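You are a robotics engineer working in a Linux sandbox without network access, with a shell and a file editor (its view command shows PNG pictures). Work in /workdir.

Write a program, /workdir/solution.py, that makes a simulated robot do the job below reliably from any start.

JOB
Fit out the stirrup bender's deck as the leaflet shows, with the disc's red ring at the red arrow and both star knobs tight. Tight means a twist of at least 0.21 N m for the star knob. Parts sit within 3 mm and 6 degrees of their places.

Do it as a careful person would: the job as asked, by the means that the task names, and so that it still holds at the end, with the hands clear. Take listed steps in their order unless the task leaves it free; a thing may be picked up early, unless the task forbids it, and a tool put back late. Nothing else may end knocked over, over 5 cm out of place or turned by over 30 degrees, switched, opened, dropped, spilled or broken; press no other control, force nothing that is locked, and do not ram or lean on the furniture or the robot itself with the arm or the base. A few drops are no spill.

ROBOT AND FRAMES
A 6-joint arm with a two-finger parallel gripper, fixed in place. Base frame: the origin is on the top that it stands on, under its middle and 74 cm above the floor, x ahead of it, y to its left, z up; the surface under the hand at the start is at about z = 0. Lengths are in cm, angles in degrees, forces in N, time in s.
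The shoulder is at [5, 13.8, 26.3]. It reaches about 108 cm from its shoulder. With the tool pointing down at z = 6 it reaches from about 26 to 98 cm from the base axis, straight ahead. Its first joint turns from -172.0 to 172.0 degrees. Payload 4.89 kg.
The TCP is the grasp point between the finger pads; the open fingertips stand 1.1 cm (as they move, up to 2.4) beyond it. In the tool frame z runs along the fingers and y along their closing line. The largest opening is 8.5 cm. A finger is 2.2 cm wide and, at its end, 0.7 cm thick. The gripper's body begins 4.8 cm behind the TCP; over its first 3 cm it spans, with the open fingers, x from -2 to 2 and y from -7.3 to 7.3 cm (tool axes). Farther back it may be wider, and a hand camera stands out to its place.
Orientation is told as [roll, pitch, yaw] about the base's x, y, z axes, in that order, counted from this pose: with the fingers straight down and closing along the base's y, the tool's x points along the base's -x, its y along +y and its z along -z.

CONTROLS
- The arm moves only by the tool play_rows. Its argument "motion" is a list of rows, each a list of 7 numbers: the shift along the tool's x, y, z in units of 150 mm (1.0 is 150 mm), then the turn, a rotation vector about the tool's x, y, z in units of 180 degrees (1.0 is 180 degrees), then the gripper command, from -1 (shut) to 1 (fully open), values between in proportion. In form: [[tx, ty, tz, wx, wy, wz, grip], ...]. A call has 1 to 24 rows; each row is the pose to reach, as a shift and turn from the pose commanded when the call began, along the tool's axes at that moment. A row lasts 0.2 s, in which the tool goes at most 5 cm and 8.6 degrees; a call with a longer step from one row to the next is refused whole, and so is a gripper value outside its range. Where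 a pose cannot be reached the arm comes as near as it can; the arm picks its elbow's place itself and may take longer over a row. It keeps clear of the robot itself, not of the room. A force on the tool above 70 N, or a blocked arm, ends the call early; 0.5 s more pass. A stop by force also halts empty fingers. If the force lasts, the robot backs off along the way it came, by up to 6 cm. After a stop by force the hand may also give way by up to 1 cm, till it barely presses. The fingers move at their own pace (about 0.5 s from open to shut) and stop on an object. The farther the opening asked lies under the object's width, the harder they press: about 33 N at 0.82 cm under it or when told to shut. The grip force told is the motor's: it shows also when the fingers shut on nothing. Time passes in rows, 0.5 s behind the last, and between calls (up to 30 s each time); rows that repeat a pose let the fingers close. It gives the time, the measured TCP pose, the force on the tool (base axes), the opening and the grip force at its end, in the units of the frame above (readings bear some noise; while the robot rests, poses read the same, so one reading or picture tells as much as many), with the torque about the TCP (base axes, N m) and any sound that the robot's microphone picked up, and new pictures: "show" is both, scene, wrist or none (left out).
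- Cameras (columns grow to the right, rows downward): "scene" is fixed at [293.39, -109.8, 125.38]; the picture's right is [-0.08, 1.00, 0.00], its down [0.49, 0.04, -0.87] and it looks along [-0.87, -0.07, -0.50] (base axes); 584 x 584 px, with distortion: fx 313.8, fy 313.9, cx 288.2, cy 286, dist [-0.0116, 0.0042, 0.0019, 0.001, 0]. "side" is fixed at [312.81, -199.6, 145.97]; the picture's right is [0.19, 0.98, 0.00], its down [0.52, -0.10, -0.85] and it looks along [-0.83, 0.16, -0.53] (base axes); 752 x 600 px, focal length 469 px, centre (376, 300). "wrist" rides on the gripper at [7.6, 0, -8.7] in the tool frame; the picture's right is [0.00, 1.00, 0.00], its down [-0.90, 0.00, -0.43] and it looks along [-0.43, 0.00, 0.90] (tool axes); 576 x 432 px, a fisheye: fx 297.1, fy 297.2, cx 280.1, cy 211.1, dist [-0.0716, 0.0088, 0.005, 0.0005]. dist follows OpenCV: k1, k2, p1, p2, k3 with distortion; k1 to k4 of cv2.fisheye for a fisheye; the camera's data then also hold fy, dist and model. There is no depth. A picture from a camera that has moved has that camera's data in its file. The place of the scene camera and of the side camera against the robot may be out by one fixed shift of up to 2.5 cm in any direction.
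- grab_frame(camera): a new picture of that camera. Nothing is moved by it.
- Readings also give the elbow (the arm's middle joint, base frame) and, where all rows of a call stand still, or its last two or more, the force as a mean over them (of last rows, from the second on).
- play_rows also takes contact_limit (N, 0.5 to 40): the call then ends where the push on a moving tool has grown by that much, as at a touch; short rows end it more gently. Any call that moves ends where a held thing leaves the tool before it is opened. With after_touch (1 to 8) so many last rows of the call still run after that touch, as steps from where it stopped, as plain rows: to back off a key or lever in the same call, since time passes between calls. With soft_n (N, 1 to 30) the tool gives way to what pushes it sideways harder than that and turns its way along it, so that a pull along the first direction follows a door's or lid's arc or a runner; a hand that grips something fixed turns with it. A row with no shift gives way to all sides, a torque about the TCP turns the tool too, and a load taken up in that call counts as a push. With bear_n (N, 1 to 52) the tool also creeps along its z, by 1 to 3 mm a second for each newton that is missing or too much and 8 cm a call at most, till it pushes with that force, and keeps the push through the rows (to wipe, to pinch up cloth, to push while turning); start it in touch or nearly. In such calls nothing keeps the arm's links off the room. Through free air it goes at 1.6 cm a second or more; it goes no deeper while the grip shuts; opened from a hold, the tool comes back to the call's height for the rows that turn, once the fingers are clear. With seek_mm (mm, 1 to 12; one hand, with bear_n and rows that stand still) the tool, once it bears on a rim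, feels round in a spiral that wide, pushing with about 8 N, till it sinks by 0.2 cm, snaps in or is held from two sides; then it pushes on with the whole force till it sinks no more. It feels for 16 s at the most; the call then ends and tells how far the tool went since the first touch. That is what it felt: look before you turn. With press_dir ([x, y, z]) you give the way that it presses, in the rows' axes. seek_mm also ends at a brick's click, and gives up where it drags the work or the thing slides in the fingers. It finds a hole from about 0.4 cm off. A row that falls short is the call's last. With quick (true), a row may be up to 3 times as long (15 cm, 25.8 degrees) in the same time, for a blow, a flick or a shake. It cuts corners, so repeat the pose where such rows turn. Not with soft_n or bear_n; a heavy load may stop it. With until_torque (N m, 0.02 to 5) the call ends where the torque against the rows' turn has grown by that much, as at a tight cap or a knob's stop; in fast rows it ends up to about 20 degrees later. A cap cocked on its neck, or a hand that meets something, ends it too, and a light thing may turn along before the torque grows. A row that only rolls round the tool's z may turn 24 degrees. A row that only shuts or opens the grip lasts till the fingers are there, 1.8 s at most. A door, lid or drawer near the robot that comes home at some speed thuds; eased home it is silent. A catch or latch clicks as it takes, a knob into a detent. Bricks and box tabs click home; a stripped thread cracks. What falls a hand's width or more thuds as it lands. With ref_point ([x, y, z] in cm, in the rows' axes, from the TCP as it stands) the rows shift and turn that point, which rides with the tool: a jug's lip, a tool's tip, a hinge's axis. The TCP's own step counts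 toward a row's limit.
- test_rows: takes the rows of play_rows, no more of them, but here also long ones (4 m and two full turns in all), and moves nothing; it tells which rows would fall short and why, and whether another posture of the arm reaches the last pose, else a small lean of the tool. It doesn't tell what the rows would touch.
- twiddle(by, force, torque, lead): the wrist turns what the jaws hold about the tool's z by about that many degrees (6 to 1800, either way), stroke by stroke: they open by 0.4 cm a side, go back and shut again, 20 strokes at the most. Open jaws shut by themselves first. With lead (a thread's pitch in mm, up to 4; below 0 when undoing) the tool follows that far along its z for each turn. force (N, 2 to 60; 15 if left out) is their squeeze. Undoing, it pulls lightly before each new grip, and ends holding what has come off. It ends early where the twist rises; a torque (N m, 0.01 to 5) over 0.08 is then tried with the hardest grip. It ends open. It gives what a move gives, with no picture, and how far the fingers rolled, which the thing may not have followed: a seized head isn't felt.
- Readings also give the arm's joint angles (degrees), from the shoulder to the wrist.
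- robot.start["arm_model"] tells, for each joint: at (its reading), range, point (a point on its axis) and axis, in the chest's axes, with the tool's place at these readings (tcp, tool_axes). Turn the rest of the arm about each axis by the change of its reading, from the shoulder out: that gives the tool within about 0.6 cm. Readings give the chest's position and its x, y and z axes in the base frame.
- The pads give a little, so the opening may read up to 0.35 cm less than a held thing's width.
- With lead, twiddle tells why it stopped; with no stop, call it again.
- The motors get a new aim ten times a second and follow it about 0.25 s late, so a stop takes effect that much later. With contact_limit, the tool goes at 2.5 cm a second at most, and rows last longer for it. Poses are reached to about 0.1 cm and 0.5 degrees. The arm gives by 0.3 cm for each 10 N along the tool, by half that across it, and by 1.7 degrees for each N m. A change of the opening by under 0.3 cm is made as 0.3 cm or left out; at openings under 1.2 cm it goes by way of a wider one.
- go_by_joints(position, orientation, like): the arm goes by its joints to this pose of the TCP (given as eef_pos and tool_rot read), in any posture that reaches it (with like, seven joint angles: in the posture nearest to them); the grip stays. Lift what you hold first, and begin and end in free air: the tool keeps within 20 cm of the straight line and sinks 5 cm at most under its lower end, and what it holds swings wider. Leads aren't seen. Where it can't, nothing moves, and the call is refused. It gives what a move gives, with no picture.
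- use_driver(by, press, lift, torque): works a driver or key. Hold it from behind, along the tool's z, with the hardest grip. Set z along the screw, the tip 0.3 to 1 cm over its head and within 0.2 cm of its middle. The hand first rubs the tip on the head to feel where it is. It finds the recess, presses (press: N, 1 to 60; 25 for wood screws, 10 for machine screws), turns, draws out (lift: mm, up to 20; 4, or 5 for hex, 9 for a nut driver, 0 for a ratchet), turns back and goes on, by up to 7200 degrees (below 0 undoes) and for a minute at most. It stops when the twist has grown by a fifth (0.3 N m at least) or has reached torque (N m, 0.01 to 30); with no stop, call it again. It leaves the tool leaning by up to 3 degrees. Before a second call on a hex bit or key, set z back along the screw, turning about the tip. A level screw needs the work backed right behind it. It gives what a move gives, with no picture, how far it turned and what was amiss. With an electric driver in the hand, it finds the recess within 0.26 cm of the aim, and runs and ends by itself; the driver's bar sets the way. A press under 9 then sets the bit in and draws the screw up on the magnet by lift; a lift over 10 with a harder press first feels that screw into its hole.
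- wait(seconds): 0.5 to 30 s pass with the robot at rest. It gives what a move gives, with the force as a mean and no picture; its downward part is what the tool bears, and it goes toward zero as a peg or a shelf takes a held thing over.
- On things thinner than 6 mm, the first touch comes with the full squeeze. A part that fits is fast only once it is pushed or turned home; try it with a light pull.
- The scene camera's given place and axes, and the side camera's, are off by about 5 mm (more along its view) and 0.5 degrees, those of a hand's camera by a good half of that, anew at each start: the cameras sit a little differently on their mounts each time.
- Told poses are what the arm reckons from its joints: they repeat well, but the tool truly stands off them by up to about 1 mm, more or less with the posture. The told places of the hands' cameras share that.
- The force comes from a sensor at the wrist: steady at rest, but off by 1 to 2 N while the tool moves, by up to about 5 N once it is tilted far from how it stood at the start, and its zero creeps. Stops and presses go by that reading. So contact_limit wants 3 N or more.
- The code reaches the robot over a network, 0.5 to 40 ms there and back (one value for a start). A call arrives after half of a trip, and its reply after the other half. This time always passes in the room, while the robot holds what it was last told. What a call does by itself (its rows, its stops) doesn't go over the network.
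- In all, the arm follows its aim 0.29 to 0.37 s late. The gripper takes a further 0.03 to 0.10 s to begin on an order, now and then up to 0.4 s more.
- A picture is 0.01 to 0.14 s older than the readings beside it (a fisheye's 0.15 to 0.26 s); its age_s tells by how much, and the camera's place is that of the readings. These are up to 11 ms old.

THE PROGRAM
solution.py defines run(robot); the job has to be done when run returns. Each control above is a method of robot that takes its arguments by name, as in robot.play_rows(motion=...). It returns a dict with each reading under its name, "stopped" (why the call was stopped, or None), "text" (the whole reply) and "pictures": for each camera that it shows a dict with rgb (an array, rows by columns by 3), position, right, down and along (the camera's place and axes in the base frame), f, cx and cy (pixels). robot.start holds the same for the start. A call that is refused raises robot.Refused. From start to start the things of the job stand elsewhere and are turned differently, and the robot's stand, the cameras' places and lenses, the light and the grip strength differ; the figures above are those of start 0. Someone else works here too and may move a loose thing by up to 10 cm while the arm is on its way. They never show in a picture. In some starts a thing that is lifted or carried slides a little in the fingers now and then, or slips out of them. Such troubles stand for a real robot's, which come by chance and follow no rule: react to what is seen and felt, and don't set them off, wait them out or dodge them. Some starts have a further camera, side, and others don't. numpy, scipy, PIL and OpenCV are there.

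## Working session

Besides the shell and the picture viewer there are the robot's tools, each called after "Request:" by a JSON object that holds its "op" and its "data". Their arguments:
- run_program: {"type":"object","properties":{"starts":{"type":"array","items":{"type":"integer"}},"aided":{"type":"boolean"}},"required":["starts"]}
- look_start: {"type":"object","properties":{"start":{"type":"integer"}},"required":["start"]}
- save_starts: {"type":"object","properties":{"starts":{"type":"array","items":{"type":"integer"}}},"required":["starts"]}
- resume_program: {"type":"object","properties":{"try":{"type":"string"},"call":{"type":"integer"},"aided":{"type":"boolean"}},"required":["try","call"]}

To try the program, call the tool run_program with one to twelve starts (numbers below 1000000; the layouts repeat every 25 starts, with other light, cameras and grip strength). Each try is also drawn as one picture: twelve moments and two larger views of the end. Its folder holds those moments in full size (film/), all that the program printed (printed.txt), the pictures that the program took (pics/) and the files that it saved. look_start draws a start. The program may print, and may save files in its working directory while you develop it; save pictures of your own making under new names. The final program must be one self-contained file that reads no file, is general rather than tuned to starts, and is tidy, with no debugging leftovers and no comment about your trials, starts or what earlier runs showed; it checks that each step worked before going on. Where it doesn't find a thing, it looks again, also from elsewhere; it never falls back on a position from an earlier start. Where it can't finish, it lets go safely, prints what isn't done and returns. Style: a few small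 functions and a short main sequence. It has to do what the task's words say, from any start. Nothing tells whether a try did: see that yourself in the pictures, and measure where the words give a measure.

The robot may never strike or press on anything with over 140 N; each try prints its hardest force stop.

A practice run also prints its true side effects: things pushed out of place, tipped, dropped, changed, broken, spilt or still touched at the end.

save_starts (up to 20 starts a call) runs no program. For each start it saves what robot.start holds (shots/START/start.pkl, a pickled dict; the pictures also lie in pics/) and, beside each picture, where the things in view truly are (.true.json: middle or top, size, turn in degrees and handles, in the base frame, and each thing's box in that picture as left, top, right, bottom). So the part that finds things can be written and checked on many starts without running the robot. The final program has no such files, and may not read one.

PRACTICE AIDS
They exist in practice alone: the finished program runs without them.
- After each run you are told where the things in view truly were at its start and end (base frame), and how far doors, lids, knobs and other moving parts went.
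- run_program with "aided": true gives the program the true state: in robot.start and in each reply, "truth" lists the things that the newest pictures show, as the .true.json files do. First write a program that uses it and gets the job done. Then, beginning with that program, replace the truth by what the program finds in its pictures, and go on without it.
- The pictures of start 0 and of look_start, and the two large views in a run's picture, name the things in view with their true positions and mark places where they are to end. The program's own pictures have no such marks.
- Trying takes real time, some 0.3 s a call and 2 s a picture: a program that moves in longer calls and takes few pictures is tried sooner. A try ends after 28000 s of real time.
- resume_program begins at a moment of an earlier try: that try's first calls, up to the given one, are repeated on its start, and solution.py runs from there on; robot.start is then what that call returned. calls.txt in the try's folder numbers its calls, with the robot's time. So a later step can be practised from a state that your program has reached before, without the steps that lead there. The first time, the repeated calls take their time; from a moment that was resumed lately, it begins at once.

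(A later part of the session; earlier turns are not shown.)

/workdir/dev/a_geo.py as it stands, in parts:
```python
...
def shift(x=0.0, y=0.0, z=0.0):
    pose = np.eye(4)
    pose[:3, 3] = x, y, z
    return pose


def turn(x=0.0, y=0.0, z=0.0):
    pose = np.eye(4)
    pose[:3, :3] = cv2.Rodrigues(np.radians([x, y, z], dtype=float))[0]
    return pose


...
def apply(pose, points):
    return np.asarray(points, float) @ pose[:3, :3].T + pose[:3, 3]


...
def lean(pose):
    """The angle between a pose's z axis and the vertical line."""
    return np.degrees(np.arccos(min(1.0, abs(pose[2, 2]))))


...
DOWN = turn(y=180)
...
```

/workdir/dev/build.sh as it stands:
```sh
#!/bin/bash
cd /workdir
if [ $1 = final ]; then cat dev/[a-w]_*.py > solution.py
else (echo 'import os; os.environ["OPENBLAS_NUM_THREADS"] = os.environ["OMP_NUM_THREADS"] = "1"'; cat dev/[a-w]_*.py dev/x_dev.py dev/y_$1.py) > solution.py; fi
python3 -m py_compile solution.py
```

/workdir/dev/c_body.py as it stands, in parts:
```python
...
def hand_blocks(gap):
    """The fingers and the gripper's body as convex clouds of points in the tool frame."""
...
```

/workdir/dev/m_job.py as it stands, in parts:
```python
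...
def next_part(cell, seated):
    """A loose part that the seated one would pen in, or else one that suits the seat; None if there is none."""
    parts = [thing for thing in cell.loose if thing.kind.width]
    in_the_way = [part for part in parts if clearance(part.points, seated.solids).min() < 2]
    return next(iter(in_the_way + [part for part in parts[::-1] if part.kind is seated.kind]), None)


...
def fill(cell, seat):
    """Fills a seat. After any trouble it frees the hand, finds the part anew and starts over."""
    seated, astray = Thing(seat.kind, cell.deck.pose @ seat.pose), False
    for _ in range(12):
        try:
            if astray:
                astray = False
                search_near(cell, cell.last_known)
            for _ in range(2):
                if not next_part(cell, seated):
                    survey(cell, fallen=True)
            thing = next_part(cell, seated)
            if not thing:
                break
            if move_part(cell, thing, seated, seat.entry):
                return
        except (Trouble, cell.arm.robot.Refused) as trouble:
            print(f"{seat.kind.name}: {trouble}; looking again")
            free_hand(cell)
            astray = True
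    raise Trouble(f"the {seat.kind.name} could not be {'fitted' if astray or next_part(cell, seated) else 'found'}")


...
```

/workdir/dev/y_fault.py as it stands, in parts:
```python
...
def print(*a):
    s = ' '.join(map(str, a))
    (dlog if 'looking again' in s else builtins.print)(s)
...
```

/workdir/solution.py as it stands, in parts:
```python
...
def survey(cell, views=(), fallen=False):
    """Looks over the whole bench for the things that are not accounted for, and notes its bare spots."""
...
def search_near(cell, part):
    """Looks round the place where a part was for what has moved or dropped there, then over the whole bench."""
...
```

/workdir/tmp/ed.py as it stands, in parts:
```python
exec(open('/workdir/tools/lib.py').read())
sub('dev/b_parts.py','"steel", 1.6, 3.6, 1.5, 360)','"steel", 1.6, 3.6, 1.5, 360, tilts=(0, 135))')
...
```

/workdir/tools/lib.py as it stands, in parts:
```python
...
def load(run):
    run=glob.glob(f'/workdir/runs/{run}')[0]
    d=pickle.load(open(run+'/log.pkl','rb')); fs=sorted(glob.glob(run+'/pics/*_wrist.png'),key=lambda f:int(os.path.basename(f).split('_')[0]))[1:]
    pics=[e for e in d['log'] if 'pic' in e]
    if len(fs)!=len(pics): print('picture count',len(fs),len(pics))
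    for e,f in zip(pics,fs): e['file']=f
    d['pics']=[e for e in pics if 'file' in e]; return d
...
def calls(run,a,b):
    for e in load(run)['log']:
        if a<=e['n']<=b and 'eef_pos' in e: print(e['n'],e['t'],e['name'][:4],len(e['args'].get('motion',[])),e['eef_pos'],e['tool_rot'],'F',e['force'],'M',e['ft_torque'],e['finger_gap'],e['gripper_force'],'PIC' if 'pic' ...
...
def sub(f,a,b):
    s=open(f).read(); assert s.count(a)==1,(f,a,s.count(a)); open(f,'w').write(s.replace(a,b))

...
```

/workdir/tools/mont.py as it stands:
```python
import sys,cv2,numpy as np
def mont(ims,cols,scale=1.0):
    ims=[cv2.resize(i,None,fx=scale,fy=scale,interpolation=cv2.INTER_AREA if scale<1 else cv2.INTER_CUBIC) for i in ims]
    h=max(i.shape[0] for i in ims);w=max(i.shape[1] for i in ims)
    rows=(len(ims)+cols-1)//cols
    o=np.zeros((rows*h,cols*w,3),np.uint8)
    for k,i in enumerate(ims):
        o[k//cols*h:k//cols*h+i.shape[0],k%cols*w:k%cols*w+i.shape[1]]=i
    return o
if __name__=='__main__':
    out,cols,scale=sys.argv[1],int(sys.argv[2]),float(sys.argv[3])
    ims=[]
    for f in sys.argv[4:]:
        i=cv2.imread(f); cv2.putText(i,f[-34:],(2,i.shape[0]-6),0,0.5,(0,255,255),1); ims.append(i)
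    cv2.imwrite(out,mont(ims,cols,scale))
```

View /workdir/tmp/a.png

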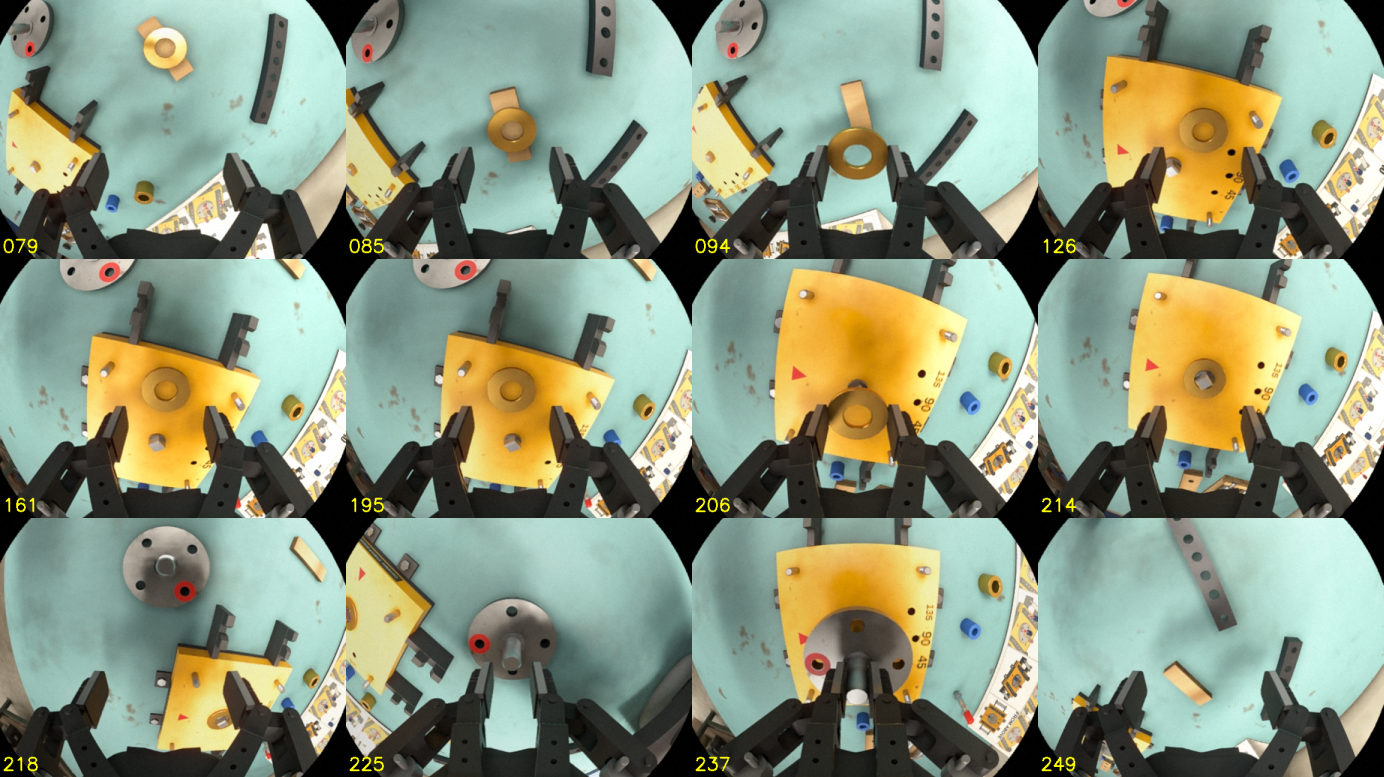

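```bash
cd /workdir && python3 - <<'E'
exec(open('/workdir/tools/lib.py').read())
sub('dev/m_job.py', '''            for _ in range(2):
                if not next_part(cell, seated):
                    survey(cell, fallen=True)
''', '''            if not next_part(cell, seated):
                survey(cell, fallen=True)
            if not next_part(cell, seated):
                search_near(cell, seated)  # it may have dropped onto its seat
''')
E
dev/build.sh main
```

```text
(no output)
```

Request:
{"op": "run_program", "data": {"starts": [302,305,311,309], "aided": true}}

```text
start 302: the program ran to its end; ended at 1592 s after 775 calls; force stops 0; side effects: none; picture: runs/032_start302/film.png
truly, at the start (base frame, cm): thrust washer middle [28.2, 35.3, 1.4], turned -17.0 degrees; bending disc middle [35.3, 16.2, 2.5], turned 135.0 degrees; centre sleeve middle [46.6, 45.3, 1.3], turned 153.0 degrees; angle stop peg middle [70.2, 48.4, 2.2], turned -73.0 degrees; small pin bar middle [14.2, 28.4, 0.8], turned -33.0 degrees; collar pin middle [65.4, 44.4, 2.4], turned -54.0 degrees; pin roller middle [53.2, 42.6, 1.3], turned -106.0 degrees; feed roller middle [79.5, 37.4, 1.8], turned 73.0 degrees; small pin bar middle [21.0, 46.7, 0.8], turned 120.0 degrees; pin roller middle [69.8, 28.2, 1.3], turned 25.0 degrees; feed roller middle [81.0, 42.1, 1.8], turned 73.0 degrees; star knob middle [94.2, 41.5, 1.1], turned -11.0 degrees; star knob middle [98.5, 27.3, 1.1], turned 129.0 degrees
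truly, at the end (base frame, cm): bending disc middle [54.0, 27.5, 5.9], turned 0.0 degrees; centre sleeve middle [54.0, 27.5, 6.1], turned -23.0 degrees; angle stop peg middle [54.0, 33.9, 3.7], turned -28.0 degrees; small pin bar middle [46.4, 27.5, 3.8], turned 0.0 degrees; collar pin middle [46.4, 24.2, 5.9], turned -68.0 degrees; pin roller middle [46.4, 24.2, 6.1], turned -92.0 degrees; feed roller middle [67.7, 27.5, 3.6], turned 180.0 degrees; small pin bar middle [61.6, 27.5, 3.8], turned 180.0 degrees; collar pin middle [54.0, 24.3, 5.9], turned 128.0 degrees; pin roller middle [53.9, 24.3, 6.1], turned 134.0 degrees; feed roller middle [40.3, 27.4, 3.6], turned 180.0 degrees; star knob middle [61.6, 33.7, 5.7], turned -27.0 degrees; star knob middle [46.4, 33.7, 5.7], turned 139.0 degrees; pin holder middle [81.0, 30.5, 0.8], turned 0.0 degrees; roller rest middle [80.5, 40.3, 1.0], turned -4.0 degrees; washer rest middle [28.2, 35.3, 0.6], turned -17.0 degrees
thrust washer: stopped in row 9: the held thing left the tool; the commanded pose is now the measured one; looking again
pin bar: stopped in row 11: the held thing left the tool; the commanded pose is now the measured one; looking again
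pin bar: the pin bar is no longer where it was; looking again
feed roller: stopped in row 6: the held thing left the tool; the commanded pose is now the measured one; looking again
centre sleeve: stopped in row 6: the held thing left the tool; the commanded pose is now the measured one; looking again
The deck is fitted out and both knobs are tight.
1490s 775 calls
VERDICT ok 0.17

start 305: the program ran to its end; ended at 1301 s after 603 calls; force stops 0; side effects: none; picture: runs/032_start305/film.png
truly, at the start (base frame, cm): thrust washer middle [25.8, 22.5, 1.4], turned -29.0 degrees; bending disc middle [23.5, 9.0, 2.5], turned 46.0 degrees; centre sleeve middle [19.3, 24.6, 1.3], turned 4.0 degrees; angle stop peg middle [36.8, 6.4, 2.2], turned 34.0 degrees; small pin bar middle [10.1, 35.5, 0.8], turned -99.0 degrees; collar pin middle [62.4, 7.9, 2.4], turned -29.0 degrees; pin roller middle [81.6, -3.4, 1.3], turned 29.0 degrees; feed roller middle [76.4, 29.5, 1.8], turned 81.0 degrees; small pin bar middle [5.9, 15.4, 0.8], turned -73.0 degrees; collar pin middle [89.1, 33.7, 2.4], turned -121.0 degrees; pin roller middle [65.6, 13.0, 1.3], turned 41.0 degrees; feed roller middle [77.2, 34.5, 1.8], turned 81.0 degrees; star knob middle [71.8, -1.0, 1.1], turned -23.0 degrees; star knob middle [81.1, 13.2, 1.1], turned 101.0 degrees
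truly, at the end (base frame, cm): bending disc middle [49.0, 17.5, 5.9], turned 0.0 degrees; centre sleeve middle [49.0, 17.5, 6.1], turned -24.0 degrees; angle stop peg middle [49.0, 23.9, 3.7], turned 125.0 degrees; small pin bar middle [56.6, 17.5, 3.8], turned 0.0 degrees; collar pin middle [41.4, 14.2, 5.9], turned -34.0 degrees; pin roller middle [41.4, 14.2, 6.1], turned 44.0 degrees; feed roller middle [62.7, 17.5, 3.6], turned 180.0 degrees; small pin bar middle [41.4, 17.5, 3.8], turned 0.0 degrees; collar pin middle [49.0, 14.2, 5.9], turned -50.0 degrees; pin roller middle [49.0, 14.2, 6.1], turned 110.0 degrees; feed roller middle [35.3, 17.6, 3.6], turned -180.0 degrees; star knob middle [41.4, 23.7, 5.7], turned -14.0 degrees; star knob middle [56.6, 23.7, 5.7], turned 105.0 degrees; pin holder middle [76.0, 20.5, 0.8], turned 0.0 degrees; roller rest middle [76.8, 32.0, 1.0], turned -9.0 degrees; bending deck leaflet middle [44.6, 48.9, 13.3], turned -3.0 degrees
bending disc: the bending disc is no longer where it was; looking again
bending disc: stopped in row 10: the held thing left the tool; the commanded pose is now the measured one; looking again
The deck is fitted out and both knobs are tight.
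1265s 603 calls
VERDICT ok 0.16

start 311: the program ran to its end; ended at 1089 s after 492 calls; force stops 0; side effects: none; picture: runs/032_start311/film.png
truly, at the start (base frame, cm): thrust washer middle [24.1, 30.0, 1.4], turned -20.0 degrees; bending disc middle [27.4, -2.7, 2.5], turned 104.0 degrees; centre sleeve middle [13.7, 15.6, 1.3], turned 122.0 degrees; angle stop peg middle [66.6, 3.5, 2.2], turned -138.0 degrees; small pin bar middle [10.7, 40.8, 0.8], turned 149.0 degrees; collar pin middle [25.0, 9.8, 2.4], turned 14.0 degrees; pin roller middle [78.1, -6.9, 1.3], turned 107.0 degrees; feed roller middle [68.9, 23.7, 1.8], turned 107.0 degrees; small pin bar middle [3.1, 26.0, 0.8], turned 69.0 degrees; collar pin middle [78.8, -1.7, 2.4], turned 47.0 degrees; pin roller middle [82.9, 2.6, 1.3], turned -156.0 degrees; feed roller middle [67.4, 28.5, 1.8], turned 107.0 degrees; star knob middle [83.9, -3.4, 1.1], turned 164.0 degrees; pin holder middle [71.0, 15.5, 0.8], turned 0.0 degrees; roller rest middle [68.2, 26.0, 1.0], turned 17.0 degrees
truly, at the end (base frame, cm): bending disc middle [44.0, 12.5, 5.9], turned 1.0 degrees; centre sleeve middle [44.0, 12.5, 6.1], turned 63.0 degrees; angle stop peg middle [44.0, 18.9, 3.7], turned -49.0 degrees; small pin bar middle [36.4, 12.5, 3.8], turned 0.0 degrees; collar pin middle [36.4, 9.2, 5.9], turned -31.0 degrees; pin roller middle [44.1, 9.2, 6.1], turned 48.0 degrees; feed roller middle [30.3, 12.5, 3.6], turned 0.0 degrees; small pin bar middle [51.6, 12.6, 3.8], turned -180.0 degrees; collar pin middle [44.0, 9.2, 5.9], turned -29.0 degrees; pin roller middle [36.4, 9.2, 6.1], turned -140.0 degrees; feed roller middle [57.7, 12.5, 3.6], turned 0.0 degrees; star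 knob middle [36.4, 18.7, 5.7], turned 152.0 degrees; star knob middle [51.6, 18.7, 5.7], turned 156.0 degrees; pin holder middle [71.0, 15.5, 0.8], turned 0.0 degrees; roller rest middle [68.2, 26.0, 1.0], turned 17.0 degrees; bending deck leaflet middle [52.2, 44.5, 13.3], turned 3.0 degrees
The deck is fitted out and both knobs are tight.
1046s 492 calls
VERDICT ok 0.12

start 309: the program ran to its end; ended at 1479 s after 744 calls; force stops 3, the hardest at 89 N; side effects: none; picture: runs/032_start309/film.png
truly, at the start (base frame, cm): thrust washer middle [26.4, 25.9, 1.4], turned 30.0 degrees; bending disc middle [30.4, -1.4, 2.5], turned 19.0 degrees; centre sleeve middle [14.2, 30.7, 1.3], turned -9.0 degrees; angle stop peg middle [60.0, 9.3, 2.2], turned 32.0 degrees; small pin bar middle [18.5, 47.1, 0.8], turned -163.0 degrees; collar pin middle [64.8, 24.2, 2.4], turned -149.0 degrees; pin roller middle [63.2, 37.0, 1.3], turned 147.0 degrees; feed roller middle [74.9, 29.1, 1.8], turned 94.0 degrees; small pin bar middle [8.3, 19.3, 0.8], turned -17.0 degrees; collar pin middle [73.2, 7.1, 2.4], turned -65.0 degrees; pin roller middle [47.8, 0.5, 1.3], turned 99.0 degrees; feed roller middle [74.5, 34.1, 1.8], turned 94.0 degrees; star knob middle [91.8, 17.3, 1.1], turned 163.0 degrees; star knob middle [89.9, 9.2, 1.1], turned -14.0 degrees
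truly, at the end (base frame, cm): bending disc middle [49.0, 17.5, 5.9], turned 0.0 degrees; centre sleeve middle [49.0, 17.5, 6.1], turned -54.0 degrees; angle stop peg middle [49.0, 23.9, 3.7], turned 130.0 degrees; small pin bar middle [56.6, 17.5, 3.8], turned -180.0 degrees; collar pin middle [49.0, 14.2, 5.9], turned 151.0 degrees; pin roller middle [49.0, 14.2, 6.1], turned -153.0 degrees; feed roller middle [35.3, 17.6, 3.6], turned 180.0 degrees; small pin bar middle [41.4, 17.4, 3.8], turned 0.0 degrees; collar pin middle [41.4, 14.2, 5.9], turned 173.0 degrees; pin roller middle [41.4, 14.2, 6.1], turned 113.0 degrees; feed roller middle [62.7, 17.5, 3.6], turned 180.0 degrees; star knob middle [41.4, 23.7, 5.7], turned 163.0 degrees; star knob middle [56.6, 23.7, 5.7], turned -27.0 degrees; pin holder middle [76.0, 20.5, 0.8], turned 0.0 degrees; roller rest middle [74.7, 31.6, 1.0], turned 4.0 degrees
pin bar: stopped in row 2: the force on the tool passed its limit at 89 N (the readings are from after the stop); the commanded pose is now the measured one; looking again
star knob: the star knob is no longer where it was; looking again
feed roller: stopped in row 15: the held thing left the tool; the commanded pose is now the measured one; looking again
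collar pin: stopped in row 5: the held thing left the tool; the commanded pose is now the measured one; looking again
The deck is fitted out and both knobs are tight.
1426s 744 calls
VERDICT ok 0.13
```

```bash
cd /workdir; python3 - <<'E'
exec(open('/workdir/tools/lib.py').read())
d=load('032_start309')
ns=[e['n'] for e in d['log'] if 'passed its limit' in (e.get('stopped') or '')]
print(ns)
calls('032_start309',ns[0]-7,ns[-1]+4)
E
cat tools/tr.sh; grep -n "pin bar" runs/032_start309/dev.txt | cut -c1-170 | head -30
```

```text
[125, 126, 127]
119 182.6 play 2 [9.97, 25.12, 10.57] [-0.2, 19.7, 73.3] F [-0.2, 1.1, -1.3] M [-0.19, 0.0, 0.05] 8.52 0.1  
120 184.0 play 2 [9.97, 25.12, 10.57] [-0.2, 19.8, 73.3] F [0.0, 1.0, -1.5] M [-0.19, 0.02, 0.04] 3.24 0.0  
121 186.5 play 9 [9.53, 23.75, 6.62] [-0.2, 19.8, 73.3] F [0.0, 0.5, -1.0] M [-0.1, 0.01, 0.04] 3.24 0.0  
122 187.3 play 1 [9.53, 23.75, 6.63] [-0.2, 19.8, 73.3] F [0.2, 0.7, -0.9] M [-0.13, 0.05, 0.03] 3.24 0.1 PIC 
123 190.4 play 11 [9.25, 22.77, 2.62] [-0.1, 19.9, 72.8] F [0.0, 0.7, -0.8] M [-0.14, 0.0, 0.05] 3.24 0.0  
124 191.6 play 2 [9.25, 22.78, 2.64] [-0.1, 19.9, 72.8] F [-0.3, 0.5, -0.9] M [-0.12, -0.04, 0.06] 2.43 0.1  
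125 193.1 play 2 [9.3, 22.88, 2.64] [-0.1, 19.9, 72.9] F [-1.0, 2.1, 15.8] M [0.05, 0.03, 0.05] 2.19 17.5  ['stops so far: 1, the hardest at 80 N', 'stopped in row 2: the force on the tool passed its limit at 80 N (the readings are from af']
126 194.1 play 2 [9.27, 22.85, 2.64] [0.0, 19.8, 72.9] F [0.5, 0.9, -0.7] M [-0.05, 0.02, 0.03] 2.19 35.8  ['stops so far: 2, the hardest at 83 N', 'stopped in row 2: the force on the tool passed its limit at 83 N (the readings are from af']
127 194.9 play 4 [9.25, 22.86, 2.68] [0.1, 19.7, 72.9] F [-0.9, -0.3, -1.0] M [0.0, -0.08, 0.05] 2.19 35.4  ['stops so far: 3, the hardest at 89 N', 'stopped in row 2: the force on the tool passed its limit at 89 N (the readings are from af']
128 199.5 play 20 [9.21, 22.87, 12.43] [0.2, 19.7, 73.0] F [-0.5, 0.7, -6.0] M [0.1, -0.1, 0.05] 2.19 35.4  ['stops so far: 3, the hardest at 89 N']
129 200.8 play 3 [9.3, 22.92, 14.02] [0.1, 20.0, 73.0] F [0.1, 0.2, -4.7] M [0.02, -0.01, 0.03] 2.19 35.6  ['stops so far: 3, the hardest at 89 N']
131 202.5 play 3 [18.07, 22.03, 14.02] [0.3, 19.4, 72.5] F [-1.7, 4.0, -4.3] M [0.28, -0.05, -0.17] 2.19 36.1  ['stops so far: 3, the hardest at 89 N']
#!/bin/bash
# tr.sh RUN FROM LINES : compact trace
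echo "== $1"; awk -F'[][]' -v a=$2 '$2>=a' /workdir/runs/$1/dev.txt | grep -v "plan_move\|free_hand\|survey\|search_near\| insert \|looking again\|pick_up.*-> [0-9]" | head -$3 | sed -E 's/(locate [a-z ]+)@[^>]*->[a-z ]+/\1/; s/ [0-9]+s$//; s/centre sleeve|star knob|pin bar|collar pin|feed roller|stop peg|pin roller//g' | cut -c1-130
4:[62] find pin bar False -> pin bar@[-30.46 29.55 0.8 ]t0 3s
5:[62] find pin bar False -> pin bar@[-40.74 1.8 0.81]t0 6s
39:[117] locate pin bar@[-40.74 1.8 0.81]t0 -> pin bar@[-40.72 1.83 0.81]t0 true-est [ 0.09 -0. -0.02] tilt 0 4s
40:[117] plan_move pin bar@[-40.72 1.83 0.81]t0 -> grasp(l20 w2.2 c128) 1s
41:[127] pick_up pin bar@[-40.72 1.83 0.81]t0 grasp(l20 w2.2 c128) RAISED stopped in row 2: the force on the tool passed its limit at 89 N (the readings are from after th
43:[152] find pin bar True -> pin bar@[-31.99 1.08 0.79]t0 true-est [ 0.05 0.04 -0. ] tilt 0 20s
44:[152] search_near pin bar@[-32. 0.98 0.92]t0 -> 36s
45:[155] locate pin bar@[-31.99 1.08 0.79]t0 -> pin bar@[-31.98 1.1 0.79]t0 true-est [0.05 0.02 0. ] tilt 0 11s
46:[155] plan_move pin bar@[-31.98 1.1 0.79]t0 -> grasp(l20 w2.2 c2) 0s
47:[167] check_hold -> pin bar@[-31.35 3.33 8.78]t0 true-est [ 0.01 -0.01 0.01] tilt 0 2s
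48:[167] pick_up pin bar@[-31.98 1.1 0.79]t0 grasp(l20 w2.2 c2) -> 19s
49:[170] check_hold -> pin bar@[-7.63 -0.06 9.2 ]t0 true-est [ 0.09 -0.03 0.1 ] tilt 0 2s
50:[174] lower 2.40 -> pin bar@[-7.59 -0.03 3.77]t0 19s
51:[174] insert 2.40 -> pin bar@[-7.59 -0.03 3.77]t0 19s
52:[178] is_seated pin bar@[-7.6 0. 3.8]t0 -> True 0s
53:[178] fill pin bar -> 139s
63:[224] locate pin bar@[-30.46 29.55 0.8 ]t0 -> pin bar@[-30.47 29.6 0.79]t0 true-est [ 0.04 0.02 -0. ] tilt 0 10s
64:[224] plan_move pin bar@[-30.47 29.6 0.79]t0 -> grasp(l0 w2.2 c0) 0s
65:[236] check_hold -> pin bar@[-30.41 29.58 8.79]t0 true-est [-0.01 0.04 0. ] tilt 0 2s
66:[236] pick_up pin bar@[-30.47 29.6 0.79]t0 grasp(l0 w2.2 c0) -> 19s
67:[240] check_hold -> pin bar@[7.63 0. 9.15]t0 true-est [0.04 0. 0.05] tilt 0 2s
68:[244] lower 2.40 -> pin bar@[7.62 0.02 3.8 ]t0 22s
69:[244] insert 2.40 -> pin bar@[7.62 0.02 3.8 ]t0 22s
70:[248] is_seated pin bar@[7.6 0. 3.8]t0 -> True 0s
71:[248] fill pin bar -> 108s
222:[744] is_seated pin bar@[-7.6 0. 3.8]t0 -> True 0s
223:[744] is_seated pin bar@[7.6 0. 3.8]t0 -> True 0s
```

```bash
cd /workdir && python3 - <<'E'
exec(open('/workdir/tools/lib.py').read())
import re
tot=0
for f in sorted(glob.glob('runs/*/log.pkl')):
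    d=pickle.load(open(f,'rb')); tot+=1
    for k,e in enumerate(d['log']):
        m=re.search(r'passed its limit at (\d+)',e.get('stopped') or '')
        if m:
            r,p,y=e['tool_rot']; T=shift(*e['eef_pos'])@turn(z=y)@turn(y=p)@turn(x=r)@DOWN
            low=apply(T,np.vstack(hand_blocks(e['finger_gap'])))[:,2].min()
            mo=e['args'].get('motion')
            print(f.split('/')[1],e['n'],m.group(1),'N',e['name'],len(mo) if mo else '',np.round(np.array(mo[-1])*[15,15,15,180,180,180,1],2)[[0,1,2,6]] if mo else '', 'lean',round(lean(T)),'low',round(low,2),'gap',e['finger_gap'],'F',e['force'])
print(tot)
E
```

```text
010_start4 148 70 N play_rows 3 [ 0.  0.  0. -1.] lean 1 low 0.6 gap 2.21 F [-0.3, 0.2, -0.2]
013_start16 234 70 N play_rows 2 [ 0. -0.  0. -1.] lean 0 low 0.25 gap 2.19 F [1.2, 1.5, -0.2]
013_start18 760 105 N play_rows 2 [ 6.48 -2.18 -0.31  1.  ] lean 4 low 16.03 gap 8.52 F [-5.1, -2.1, 1.4]
013_start22 209 93 N play_rows 3 [-8.81  2.   -0.01  1.  ] lean 0 low 16.09 gap 8.52 F [-3.1, -0.1, 1.2]
013_start5 748 70 N play_rows 20 [ -9.8  -56.08 -17.45   1.  ] lean 2 low 31.13 gap 8.51 F [1.0, 1.0, 0.1]
014_start21 580 106 N play_rows 14 [-20.13  11.46   8.01   1.  ] lean 15 low 16.08 gap 8.56 F [-0.9, -1.3, 0.3]
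014_start22 1081 75 N play_rows 20 [-38.34  34.01 -25.75  -1.  ] lean 37 low -0.05 gap 2.11 F [0.5, -2.8, 7.3]
015_start18 97 70 N play_rows 2 [ 0. -0.  0. -1.] lean 69 low 0.29 gap 2.6 F [-2.8, 0.3, 6.2]
023_start105 177 70 N play_rows 11 [-0.83  0.    1.23 -0.65] lean 35 low 1.14 gap 1.45 F [-0.2, 0.3, 0.0]
024_start39 230 70 N play_rows 2 [-0.  0. -0. -1.] lean 10 low 0.05 gap 2.19 F [0.3, -0.3, -0.1]
032_start309 125 80 N play_rows 2 [ 0.    0.    0.   -0.51] lean 20 low 0.01 gap 2.19 F [-1.0, 2.1, 15.8]
032_start309 126 83 N play_rows 2 [ 0.  0. -0. -1.] lean 20 low 0.01 gap 2.19 F [0.5, 0.9, -0.7]
032_start309 127 89 N play_rows 4 [ 0.6  -0.   -1.44 -1.  ] lean 20 low 0.05 gap 2.19 F [-0.9, -0.3, -1.0]
107
```

```bash
cd /workdir && python3 - <<'E'
exec(open('/workdir/tools/lib.py').read())
import re
for f in sorted(glob.glob('runs/*/dev.txt')):
    L=[l for l in open(f) if 'pick_up thrust washer' in l]
    L=[l for l in L if abs(float(re.search(r'@\[([^\]]*)\]',l).group(1).split()[2])-1.38)>.2]
    if not L: continue
    d=pickle.load(open(f[:-7]+'log.pkl','rb'))
    for l in L:
        n=int(l[1:l.index(']')])
        es=[e for e in d['log'] if n-8<=e['n']<=n and e['name']=='play_rows' and e['args']['motion'][-1][6]==-1][:1]
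        for e in es:
            r,p,y=e['tool_rot']; T=shift(*e['eef_pos'])@turn(z=y)@turn(y=p)@turn(x=r)@DOWN
            low=apply(T,np.vstack(hand_blocks(4.6)))[:,2].min()
            pre=[x for x in d['log'] if e['n']-3<=x['n']<=e['n']]
            print(f.split('/')[1],e['n'],'low',round(low,2),[(x['finger_gap'],x['force'][2]) for x in pre],l[l.index('@'):][:70].strip())
E
```

```text
011_start17 106 low 0.1 [(5.68, 0.2), (5.68, 0.1), (4.88, 0.1), (4.48, 0.4)] @[-17.18 14.9 0.17]t0 grasp(l0 w4.6 c0) -> 13s
013_start15 113 low 0.33 [(5.68, 1.5), (5.68, 1.2), (4.9, 1.2), (4.52, 1.1)] @[-22.31 9.59 0.93]t20 grasp(l20 w4.6 c0) -> 15s
013_start18 105 low 0.14 [(5.72, 0.1), (5.72, -0.1), (4.84, -0.2), (4.52, -0.1)] @[-21.51 5.66 0.83]t19 grasp(l29 w4.6 c0) -> 16s
013_start18 170 low 0.04 [(5.72, 0.6), (5.72, 0.5), (4.84, 0.3), (4.56, 0.1)] @[-25.1 16.61 0.17]t0 grasp(l0 w4.6 c0) -> 18s
013_start19 136 low 0.01 [(5.72, 0.0), (5.72, -0.7), (4.85, -0.9), (4.55, -1.0)] @[-18.01 2.98 0.17]t0 grasp(l0 w4.6 c0) -> 16s
013_start22 140 low 0.27 [(5.71, 0.8), (5.71, 0.4), (4.84, 0.7), (4.56, 0.7)] @[-23.66 10.33 0.79]t18 grasp(l18 w4.6 c0) -> 17s
013_start24 173 low 0.38 [(5.68, 1.1), (5.68, 1.2), (4.88, 1.1), (4.44, 1.1)] @[-12.86 9.91 0.84]t19 grasp(l10 w4.6 c0) -> 17s
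024_start37 145 low 3.48 [(5.73, 0.0), (4.84, 0.3), (4.52, -0.2), (4.52, 0.2)] @[-11.59 4.75 4.23]t29 grasp(l29 w4.6 c0) -> 13s
024_start38 144 low 0.09 [(5.72, 0.8), (4.83, 0.9), (4.59, 0.9), (4.59, 1.6)] @[-5.63 12.17 0.46]t9 grasp(l9 w4.6 c0) -> 14s
024_start39 114 low 3.06 [(5.71, 0.4), (4.85, 0.3), (4.61, 0.4), (4.61, 0.4)] @[-5.22 -0.41 3.18]t0 grasp(l0 w4.6 c0) -> 11s
024_start40 117 low 3.08 [(5.67, 0.6), (4.87, 0.5), (4.55, 0.3), (4.55, 1.3)] @[-6.99 6.24 3.17]t0 grasp(l0 w4.6 c0) -> 12s
024_start45 118 low 3.1 [(5.72, 0.8), (4.84, 0.6), (4.52, 1.1), (4.52, 1.6)] @[-4.26 2.53 3.18]t0 grasp(l0 w4.6 c0) -> 13s
024_start48 145 low 0.1 [(5.73, 0.2), (4.84, 0.6), (4.56, 0.7), (4.56, 3.8)] @[-21.79 0.55 0.17]t0 grasp(l0 w4.6 c0) -> 12s
030_start210 115 low 3.08 [(5.74, -0.6), (4.83, -0.7), (4.52, -0.6), (4.48, -0.5)] @[-2.97 1.69 3.18]t0 grasp(l0 w4.6 c0) -> 15s
030_start215 174 low 0.18 [(5.71, 1.0), (4.83, 0.6), (4.51, 1.1), (4.51, 1.4)] @[-14.74 9.48 1.11]t26 grasp(l26 w4.6 c0) -> 17s
030_start219 114 low 3.04 [(5.73, 0.5), (4.93, 0.6), (4.51, 0.6), (4.51, 1.6)] @[-4.21 5.35 3.18]t0 grasp(l0 w4.6 c0) -> 14s
030_start221 114 low 0.06 [(5.72, 0.5), (4.92, 0.3), (4.6, 0.7), (4.6, 1.4)] @[-24.23 4.41 0.18]t0 grasp(l0 w4.6 c0) -> 14s
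032_start302 111 low 3.07 [(5.68, 0.7), (4.88, 0.3), (4.6, 0.4), (4.6, 0.8)] @[-4.59 2.69 3.18]t0 grasp(l0 w4.6 c0) -> 18s
```

```bash
cd /workdir && sed -n 98,122p runs/031_start302/calls.txt | tr '\n' ';'; cat > solution.py <<'E'
def run(robot):
    print(robot.start["text"][:420])
    robot.play_rows(motion=[[0, 0, 0, 0, 0, 0, -1]], show="wrist")
E
python3 - <<'E'
exec(open('/workdir/tools/lib.py').read())
calls('032_start302',102,113)
E
```

```text
98 150.3 s play_rows;99 151.2 s play_rows;100 157.7 s test_rows;101 159.3 s play_rows;102 160.2 s play_rows;103 161.1 s test_rows;104 162.2 s play_rows;105 163.6 s play_rows;106 165.9 s play_rows;107 166.8 s play_rows;108 169.8 s play_rows;109 171.1 s play_rows;110 172.2 s play_rows;111 173.7 s play_rows;112 175.4 s play_rows;113 176.6 s play_rows;114 178.3 s play_rows;115 179.8 s play_rows;116 179.8 s test_rows;117 181.4 s play_rows;118 182.3 s play_rows;119 182.3 s test_rows;120 183.8 s play_rows;121 184.7 s play_rows;122 184.8 s test_rows;102 163.6 play 1 [56.68, 32.11, 13.48] [-0.1, 0.1, 14.9] F [-0.1, 0.7, 0.2] M [-0.09, -0.02, -0.01] 8.51 0.2 PIC 
104 165.9 play 2 [49.37, 30.16, 13.18] [-0.1, -0.1, 14.9] F [0.3, 0.4, -0.2] M [-0.05, 0.04, -0.01] 8.51 0.2  
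105 167.3 play 2 [49.37, 30.16, 13.18] [-0.1, 0.0, 14.9] F [0.3, 0.7, -0.2] M [-0.1, 0.03, -0.01] 5.68 0.1  
106 169.6 play 8 [49.36, 30.17, 9.2] [-0.1, 0.0, 14.9] F [0.1, 0.5, 0.5] M [-0.08, 0.01, 0.01] 5.68 0.1  
107 170.5 play 1 [49.36, 30.16, 9.21] [-0.1, 0.0, 14.9] F [0.1, 0.5, 0.6] M [-0.07, 0.01, 0.01] 5.68 0.0 PIC 
108 173.7 play 12 [49.38, 30.22, 5.23] [-0.1, 0.0, 14.9] F [0.1, 0.2, 0.7] M [-0.04, 0.0, -0.02] 5.68 0.0  
109 175.0 play 2 [49.38, 30.22, 5.23] [-0.1, 0.0, 14.9] F [-0.1, 0.9, 0.3] M [-0.13, -0.02, 0.0] 4.88 0.0  
110 176.1 play 2 [49.38, 30.22, 5.23] [-0.1, 0.0, 14.9] F [0.2, 0.6, 0.4] M [-0.09, 0.0, 0.0] 4.6 1.8  
111 177.4 play 2 [49.39, 30.22, 5.24] [-0.1, 0.0, 14.9] F [0.2, 0.3, 0.8] M [-0.04, 0.01, -0.02] 4.6 20.6  
112 178.7 play 3 [49.37, 30.17, 6.74] [-0.1, 0.0, 14.9] F [-0.2, 0.0, -0.6] M [0.01, -0.04, -0.01] 4.6 19.8  
113 180.9 play 7 [49.31, 30.17, 13.2] [-0.1, 0.0, 14.9] F [-0.5, 0.2, -1.3] M [-0.03, -0.08, -0.01] 4.6 20.2  
```

Request:
{"op": "resume_program", "data": {"try": "031_start302", "call": 111, "aided": true}}

```text
start 302: the program ran to its end; ended at 175 s after 1 calls; force stops 0; side effects: dk washer is still touched; picture: runs/033_start302/film.png
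truly, at the start (base frame, cm): thrust washer middle [28.2, 35.3, 1.4], turned -17.0 degrees; bending disc middle [35.3, 16.2, 2.5], turned 135.0 degrees; centre sleeve middle [46.6, 45.3, 1.3], turned 153.0 degrees; angle stop peg middle [70.2, 48.4, 2.2], turned -73.0 degrees; small pin bar middle [14.2, 28.4, 0.8], turned -33.0 degrees; collar pin middle [65.4, 44.4, 2.4], turned -54.0 degrees; pin roller middle [53.2, 42.6, 1.3], turned -106.0 degrees; feed roller middle [79.5, 37.4, 1.8], turned 73.0 degrees; small pin bar middle [21.0, 46.7, 0.8], turned 120.0 degrees; pin roller middle [69.8, 28.2, 1.3], turned 25.0 degrees; feed roller middle [81.0, 42.1, 1.8], turned 73.0 degrees; star knob middle [94.2, 41.5, 1.1], turned -11.0 degrees; star knob middle [98.5, 27.3, 1.1], turned 129.0 degrees
truly, at the end (base frame, cm): thrust washer middle [47.4, 27.4, 3.2], turned -50.0 degrees; bending disc middle [35.3, 16.2, 2.5], turned 135.0 degrees; centre sleeve middle [46.6, 45.3, 1.3], turned 153.0 degrees; angle stop peg middle [70.2, 48.4, 2.2], turned -73.0 degrees; small pin bar middle [14.2, 28.4, 0.8], turned -33.0 degrees; collar pin middle [65.4, 44.4, 2.4], turned -54.0 degrees; pin roller middle [53.2, 42.6, 1.3], turned -106.0 degrees; feed roller middle [79.5, 37.4, 1.8], turned 73.0 degrees; small pin bar middle [21.0, 46.7, 0.8], turned 120.0 degrees; feed roller middle [81.0, 42.1, 1.8], turned 73.0 degrees; washer rest middle [28.2, 35.3, 0.6], turned -17.0 degrees; bending deck leaflet middle [55.7, 62.1, 13.3], turned 0.0 degrees; pin holder middle [81.0, 30.5, 0.8], turned 0.0 degrees; roller rest middle [80.2, 39.7, 1.0], turned -17.0 degrees
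t: 173.7
eef_pos: [49.24, 29.78, 5.73]
tool_rot: [0.1, 0.0, 14.9]
force: [-0.4, 0.8, 12.4]
mean force: [0.09, 0.72, 11.79]
ft_torque: [-0.06, 0.01, -0.03]
finger_gap: 0.0
gripper_force: 15.6
joint angles: [19.7, 28.9, 0.0, 120.0, 148.9, 89.9, 4.9]
elbow: [25.1, 7.59, 63.49]
joints allow a turn about the tool's z of: [170.0, -180.0]
chest position: [0.01, -0.01, 26.28]
chest axes: [[1.0, 0.0, 0.0002], [0.0, 1.0, 0.000
```

```bash
cd /workdir && cat > solution.py <<'E'
def run(robot):
    print(robot.start["text"][:190].replace("\n", "; "))
    r = robot.grab_frame(camera="wrist")
    print([t["centre"] for t in r["truth"] if "thrust" in t["name"]])
    for g in (4.5, 0):
        r = robot.play_rows(motion=[[0, 0, 0, 0, 0, 0, 2 * g / 8.5 - 1]] * 2, show="wrist")
        print(r["text"][:190].replace("\n", "; "), [t["centre"] for t in r["truth"] if "thrust" in t["name"]])
E
```

```text
(no output)
```

Request:
{"op": "resume_program", "data": {"try": "031_start302", "call": 109, "aided": true}}

```text
start 302: the program ran to its end; ended at 174 s after 3 calls; force stops 0; side effects: dk washer is still touched; picture: runs/034_start302/film.png
truly, at the start (base frame, cm): thrust washer middle [28.2, 35.3, 1.4], turned -17.0 degrees; bending disc middle [35.3, 16.2, 2.5], turned 135.0 degrees; centre sleeve middle [46.6, 45.3, 1.3], turned 153.0 degrees; angle stop peg middle [70.2, 48.4, 2.2], turned -73.0 degrees; small pin bar middle [14.2, 28.4, 0.8], turned -33.0 degrees; collar pin middle [65.4, 44.4, 2.4], turned -54.0 degrees; pin roller middle [53.2, 42.6, 1.3], turned -106.0 degrees; feed roller middle [79.5, 37.4, 1.8], turned 73.0 degrees; small pin bar middle [21.0, 46.7, 0.8], turned 120.0 degrees; pin roller middle [69.8, 28.2, 1.3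], turned 25.0 degrees; feed roller middle [81.0, 42.1, 1.8], turned 73.0 degrees; star knob middle [94.2, 41.5, 1.1], turned -11.0 degrees; star knob middle [98.5, 27.3, 1.1], turned 129.0 degrees
truly, at the end (base frame, cm): thrust washer middle [47.4, 27.4, 3.2], turned -50.0 degrees; bending disc middle [35.3, 16.2, 2.5], turned 135.0 degrees; centre sleeve middle [46.6, 45.3, 1.3], turned 153.0 degrees; angle stop peg middle [70.2, 48.4, 2.2], turned -73.0 degrees; small pin bar middle [14.2, 28.4, 0.8], turned -33.0 degrees; collar pin middle [65.4, 44.4, 2.4], turned -54.0 degrees; pin roller middle [53.2, 42.6, 1.3], turned -106.0 degrees; feed roller middle [79.5, 37.4, 1.8], turned 73.0 degrees; small pin bar middle [21.0, 46.7, 0.8], turned 120.0 degrees; feed roller middle [81.0, 42.1, 1.8], turned 73.0 degrees; washer rest middle [28.2, 35.3, 0.6], turned -17.0 degrees; bending deck leaflet middle [55.7, 62.1, 13.3], turned 0.0 degrees; pin holder middle [81.0, 30.5, 0.8], turned 0.0 degrees; roller rest middle [80.2, 39.7, 1.0], turned -17.0 degrees
t: 171.1; eef_pos: [49.19, 29.64, 5.42]; tool_rot: [-0.5, -0.1, 14.8]; force: [0.1, 0.6, 7.0]; mean force: [-0.17, 0.54, 6.24]; ft_torque: [-0.25, 0.01, 0.0]; finger_gap: 4.92; gripper_force: 0.9; j
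[[47.9, 25.0, 3.2]]
t: 172.2; eef_pos: [49.14, 29.64, 5.49]; tool_rot: [-0.5, -0.1, 14.8]; force: [1.1, -1.1, 7.4]; mean force: [0.72, -0.91, 7.31]; ft_torque: [-0.32, -0.06, 0.02]; finger_gap: 4.6; gripper_force: 2.2 [[47.9, 25.1, 3.2]]
t: 173.7; eef_pos: [49.22, 29.77, 5.74]; tool_rot: [0.0, 0.0, 14.9]; force: [-0.4, 0.9, 12.3]; mean force: [-0.06, 0.62, 11.95]; ft_torque: [-0.09, 0.02, -0.03]; finger_gap: 0.0; gripper_force: 15. [[47.4, 27.4, 3.2]]
```

```bash
cd /workdir; dev/build.sh main; cat dev/y_fault.py | cut -c1-220 | tail -45; cat tools/t_aside.py tools/mk_resume.py tools/v_fail.py | cut -c1-220
```

```text
    for s in SEATS:
        th = Thing(s.kind, cell.deck.pose @ s.pose); z = Thing(s.kind, np.eye(4)).points[:, 2]; c = apply(th.pose, (0, 0, (z.min() + z.max()) / 2))
        e = min([norm(t['centre'] - c) for t in T.values() if KINDS.get(t['name']) is s.kind], default=0 if s.kind is WASHER else 99)
        if e > 0.3: bad.append((s.kind.name, round(float(e), 2)))
        else: worst = max(worst, e)
    print('VERDICT', bad or 'ok', round(worst, 2))
def run(robot):
    robot = DEV['robot'] = Recorder(robot); t0 = time.time()
    try: _run(robot)
    except Exception: print(traceback.format_exc()[-600:]); dlog(traceback.format_exc())
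    cell = DEV['cell']
    robot.save(deck=cell.deck.pose if cell.deck else None, mount=cell.mount, events=DEV['events'], survey=DEV['events'][0]['n'] if DEV['events'] else None)
    open('dev.txt', 'w').write('\n'.join(' '.join(l.split()) for l in DEV['lines']) + '\n')
    print(f'{time.time() - t0:.0f}s', robot.n, 'calls')
    if cell.deck: verdict(robot, cell)

import builtins
def print(*a):
    s = ' '.join(map(str, a))
    (dlog if 'looking again' in s else builtins.print)(s)
FAULT = dict(armed=False, rng=None, p=0.6)
_lower, _fit = lower, fill
def lower(cell, goal, entry):
    if FAULT['armed'] and norm((goal - cell.deck.pose)[:2, 3]) < 14.5:
        FAULT['armed'] = False; rng = FAULT['rng']; arm = cell.arm; kind = cell.held.kind
        height = max(entry + 3, LIFT - 1 - Thing(kind, goal).points[:, 2].min())
        path = cell.route(shift(z=height) @ goal @ inv(cell.held.pose)); away = rng.uniform(2, 22)
        k = max(1, int(np.argmin([abs(norm((p - path[-1])[:2, 3]) - away) for p in path])))
        arm.play(path[:k + 1])
        for _ in range(20):
            tilt = rng.uniform(3, 25 if kind not in (DISC, BAR, FEED_ROLLER) else 10); way = rng.uniform(0, 360)
            aim = moved(arm.aim, [0, 0, 0.5, tilt * np.cos(way), tilt * np.sin(way), 0])
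            if room_at(aim, cell.load(), cell.solids()) > 0.5: arm.play(line(arm.aim, aim)); break
        dlog('INJECT', brief(Thing(kind, arm.pose @ cell.held.pose)), round(tilt))
        arm.open_to(cell.width + 3); arm.play([arm.aim] * 2); arm.open_to(0)
        raise Trouble('injected slip')
    _lower(cell, goal, entry)
def fill(cell, seat):
    if FAULT['rng'] is None: FAULT['rng'] = np.random.default_rng(int(abs(cell.mount[0, 3]) * 1e6))
    FAULT['armed'] = FAULT['rng'].random() < (FAULT['p'] if seat.kind not in (DISC, BAR) else 0.35)
    try: _fit(cell, seat)
    except Trouble as e:
        builtins.print('FAILED', seat.kind.name, DEV['robot'].n, e); free_hand(cell)
        if seat.kind in (WASHER, DISC, BAR): raise
        STOCK[seat.kind] -= 1
# t_aside.py RUN:call:name : plan_aside / plan_rake for the part found last
exec(open('/workdir/tools/lib.py').read())
for a in sys.argv[1:]:
    r,n,name=a.split(':'); d=load(r); cell=cell_at(d,int(n)); D=inv(d['deck'])
    th=[t for t in cell.loose if name in t.kind.name][-1]; cell.loose.remove(th); t0=time.time()
    m=plan_aside(th,cell.spots,cell.solids())
    print(a,apply(D,th.middle).round(1),th.middle.round(1),f't{tilt_of(th):.0f} clear {clearance(th.points,cell.solids()).min():.1f}','->',m and (f'l{lean(m[0].pick):.0f} w{m[0].width} c{m[0].cost:.0f} goal t{tilt_of(Thi
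    if m: th=Thing(th.kind,m[1]); m=plan_aside(th,cell.spots,cell.solids()); print('  then',m and f't{tilt_of(Thing(th.kind,m[1])):.0f}')
    if not m: k=plan_rake(th,1.5,cell.solids()); print('  rake',k and (lean(k[0]),k[0][:3,3],k[1][:3,3]))
# mk_resume.py RUN CALL SEAT: builds a solution.py that goes on from that call with that seat
exec(open('/workdir/tools/lib.py').read())
r,n,k=sys.argv[1],int(sys.argv[2]),int(sys.argv[3]); d=load(r); cell=cell_at(d,n)
pack=lambda T:[(t.kind.name,t.pose) for t in T]
fixed=[t for t in cell.fixed if not t.kind.width]+[Thing(s.kind,d['deck']@s.pose) for s in SEATS[:k]]
keep=[s.kind for s in SEATS[k:]]
st=dict(deck=d['deck'],mount=d['mount'],fixed=pack(fixed),loose=pack([t for t in cell.loose if t.kind in keep or not t.kind.width]),spots=np.array(cell.spots),k=k)
os.system('dev/build.sh main')
open('solution.py','a').write(f'''
ST = pickle.loads({pickle.dumps(st)!r})
def _run(robot):
    N = {{k.name: k for k in list(globals().values()) if isinstance(k, Kind)}}
    cell = Cell(robot); cell.deck = Thing(DECK, ST['deck']); cell.mount = ST['mount']; cell.spots = list(ST['spots']); cell.arm.opening = cell.arm.gap
    cell.fixed, cell.loose = ([Thing(N[n], p) for n, p in ST[a]] for a in ('fixed', 'loose'))
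    cell.screens += [t for t in cell.fixed if t.kind is LEAFLET][0].solids
    for seat in SEATS[ST['k']:ST['k'] + 1]: fill(cell, seat)
    print(unseated(cell))
''')
# v_fail.py RUN:call:name ... : the best picture of that thing after the call
exec(open('/workdir/tools/lib.py').read())
ims=[]
for a in sys.argv[1:]:
    r,n,name=a.split(':'); d=load(r); n=int(n)
    ev=[e for e in d['events'] if e['n']>=n][0]; cell,area,T=replay(d,ev)
    X=[t for t in T if name in t['name'] and not any(norm(centre_of(o)-t['centre'])<.6 for o in cell.fixed+cell.loose)]
    c=np.array(X[0]['centre']) if X else ev['frame'][:3,3]
    print(a,ev['n'],[(apply(inv(d['deck']),t['centre']).round(1).tolist(),t['tilt']) for t in X])
    for v in nearest(area.views,c,2):
        p=v.project(c[None])[0]; s=2.0 if 'bar' not in name else 1.3
        im=cv2.warpAffine(np.asarray(v.lens['rgb'])[...,::-1],np.array([[s,0,140-s*p[0]],[0,s,140-s*p[1]]]),(280,280),flags=cv2.INTER_CUBIC)
        cv2.putText(im,a[9:],(2,14),0,.5,(0,0,0),3);cv2.putText(im,a[9:],(2,14),0,.5,(255,255,255),1); ims.append(im)
cv2.imwrite('tmp/a.png',mont(ims,6 if len(ims)>4 else 4,1))
```

```bash
cd /workdir && cp -r dev old/dev_031 && python3 tools/v_fail.py 030_start210:715:peg 030_start211:713:collar 030_start215:1106:collar 030_start221:1015:peg; grep -h "fill.*RAISED" runs/030_*/dev.txt runs/024_*/dev.txt | cut -c1-100; tools/tr.sh 030_start216 0 400 | grep -n -i "rake\|INJECT" | head -20
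```

```text
030_start210:715:peg 715 [([10.9, -1.7, 0.7], 90)]
030_start211:713:collar 713 []
030_start215:1106:collar 1106 [([5.7, 0.9, 3.7], 94)]
030_start221:1015:peg 1015 [([1.5, 22.7, 0.7], 90)]
[760] fill stop peg RAISED the stop peg could not be fitted
[781] fill stop peg RAISED the stop peg could not be fitted
[385] fill bending disc RAISED the bending disc could not be found
[404] fill bending disc RAISED the bending disc could not be found
[754] fill feed roller RAISED the feed roller could not be found
[1163] fill collar pin RAISED the collar pin could not be fitted
[1450] fill pin roller RAISED the pin roller could not be fitted
[713] fill star knob RAISED the star knob could not be fitted
[1402] fill centre sleeve RAISED the centre sleeve could not be fitted
[2706] fill collar pin RAISED the collar pin could not be fitted
[892] fill star knob RAISED the star knob could not be found
[1270] fill stop peg RAISED the stop peg could not be fitted
[782] fill centre sleeve RAISED the centre sleeve could not be found
[469] fill pin bar RAISED the pin bar could not be fitted
[612] fill star knob RAISED the star knob could not be found
[808] fill stop peg RAISED the stop peg could not be fitted
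[1019] fill centre sleeve RAISED the centre sleeve could not be fitted
[2327] fill collar pin RAISED the collar pin could not be fitted
[2570] fill pin roller RAISED the pin roller could not be fitted
[370] fill pin bar RAISED the pin bar could not be fitted
[616] fill star knob RAISED the star knob could not be found
[1567] fill collar pin RAISED the collar pin could not be fitted
51:[243] INJECT @[-2.73 4.33 11.39]t4 4
52:[246] screw_on 0.80 RAISED injected slip
76:[421] INJECT @[11.57 4.44 10.45]t4 4
77:[424] screw_on 0.80 RAISED injected slip
125:[732] INJECT @[-9.67 1.58 10.49]t92 6
135:[796] INJECT @[15.98 1.59 8.83]t98 9
145:[862] INJECT @[ 8.41 6.92 10.93]t9 9
174:[1090] INJECT @[-5.09 4.18 13.03]t25 25
222:[1421] INJECT @[ 5.3 -2.43 11.11]t17 18
250:[1578] INJECT @[-0.23 -2.5 13.72]t9 9
```

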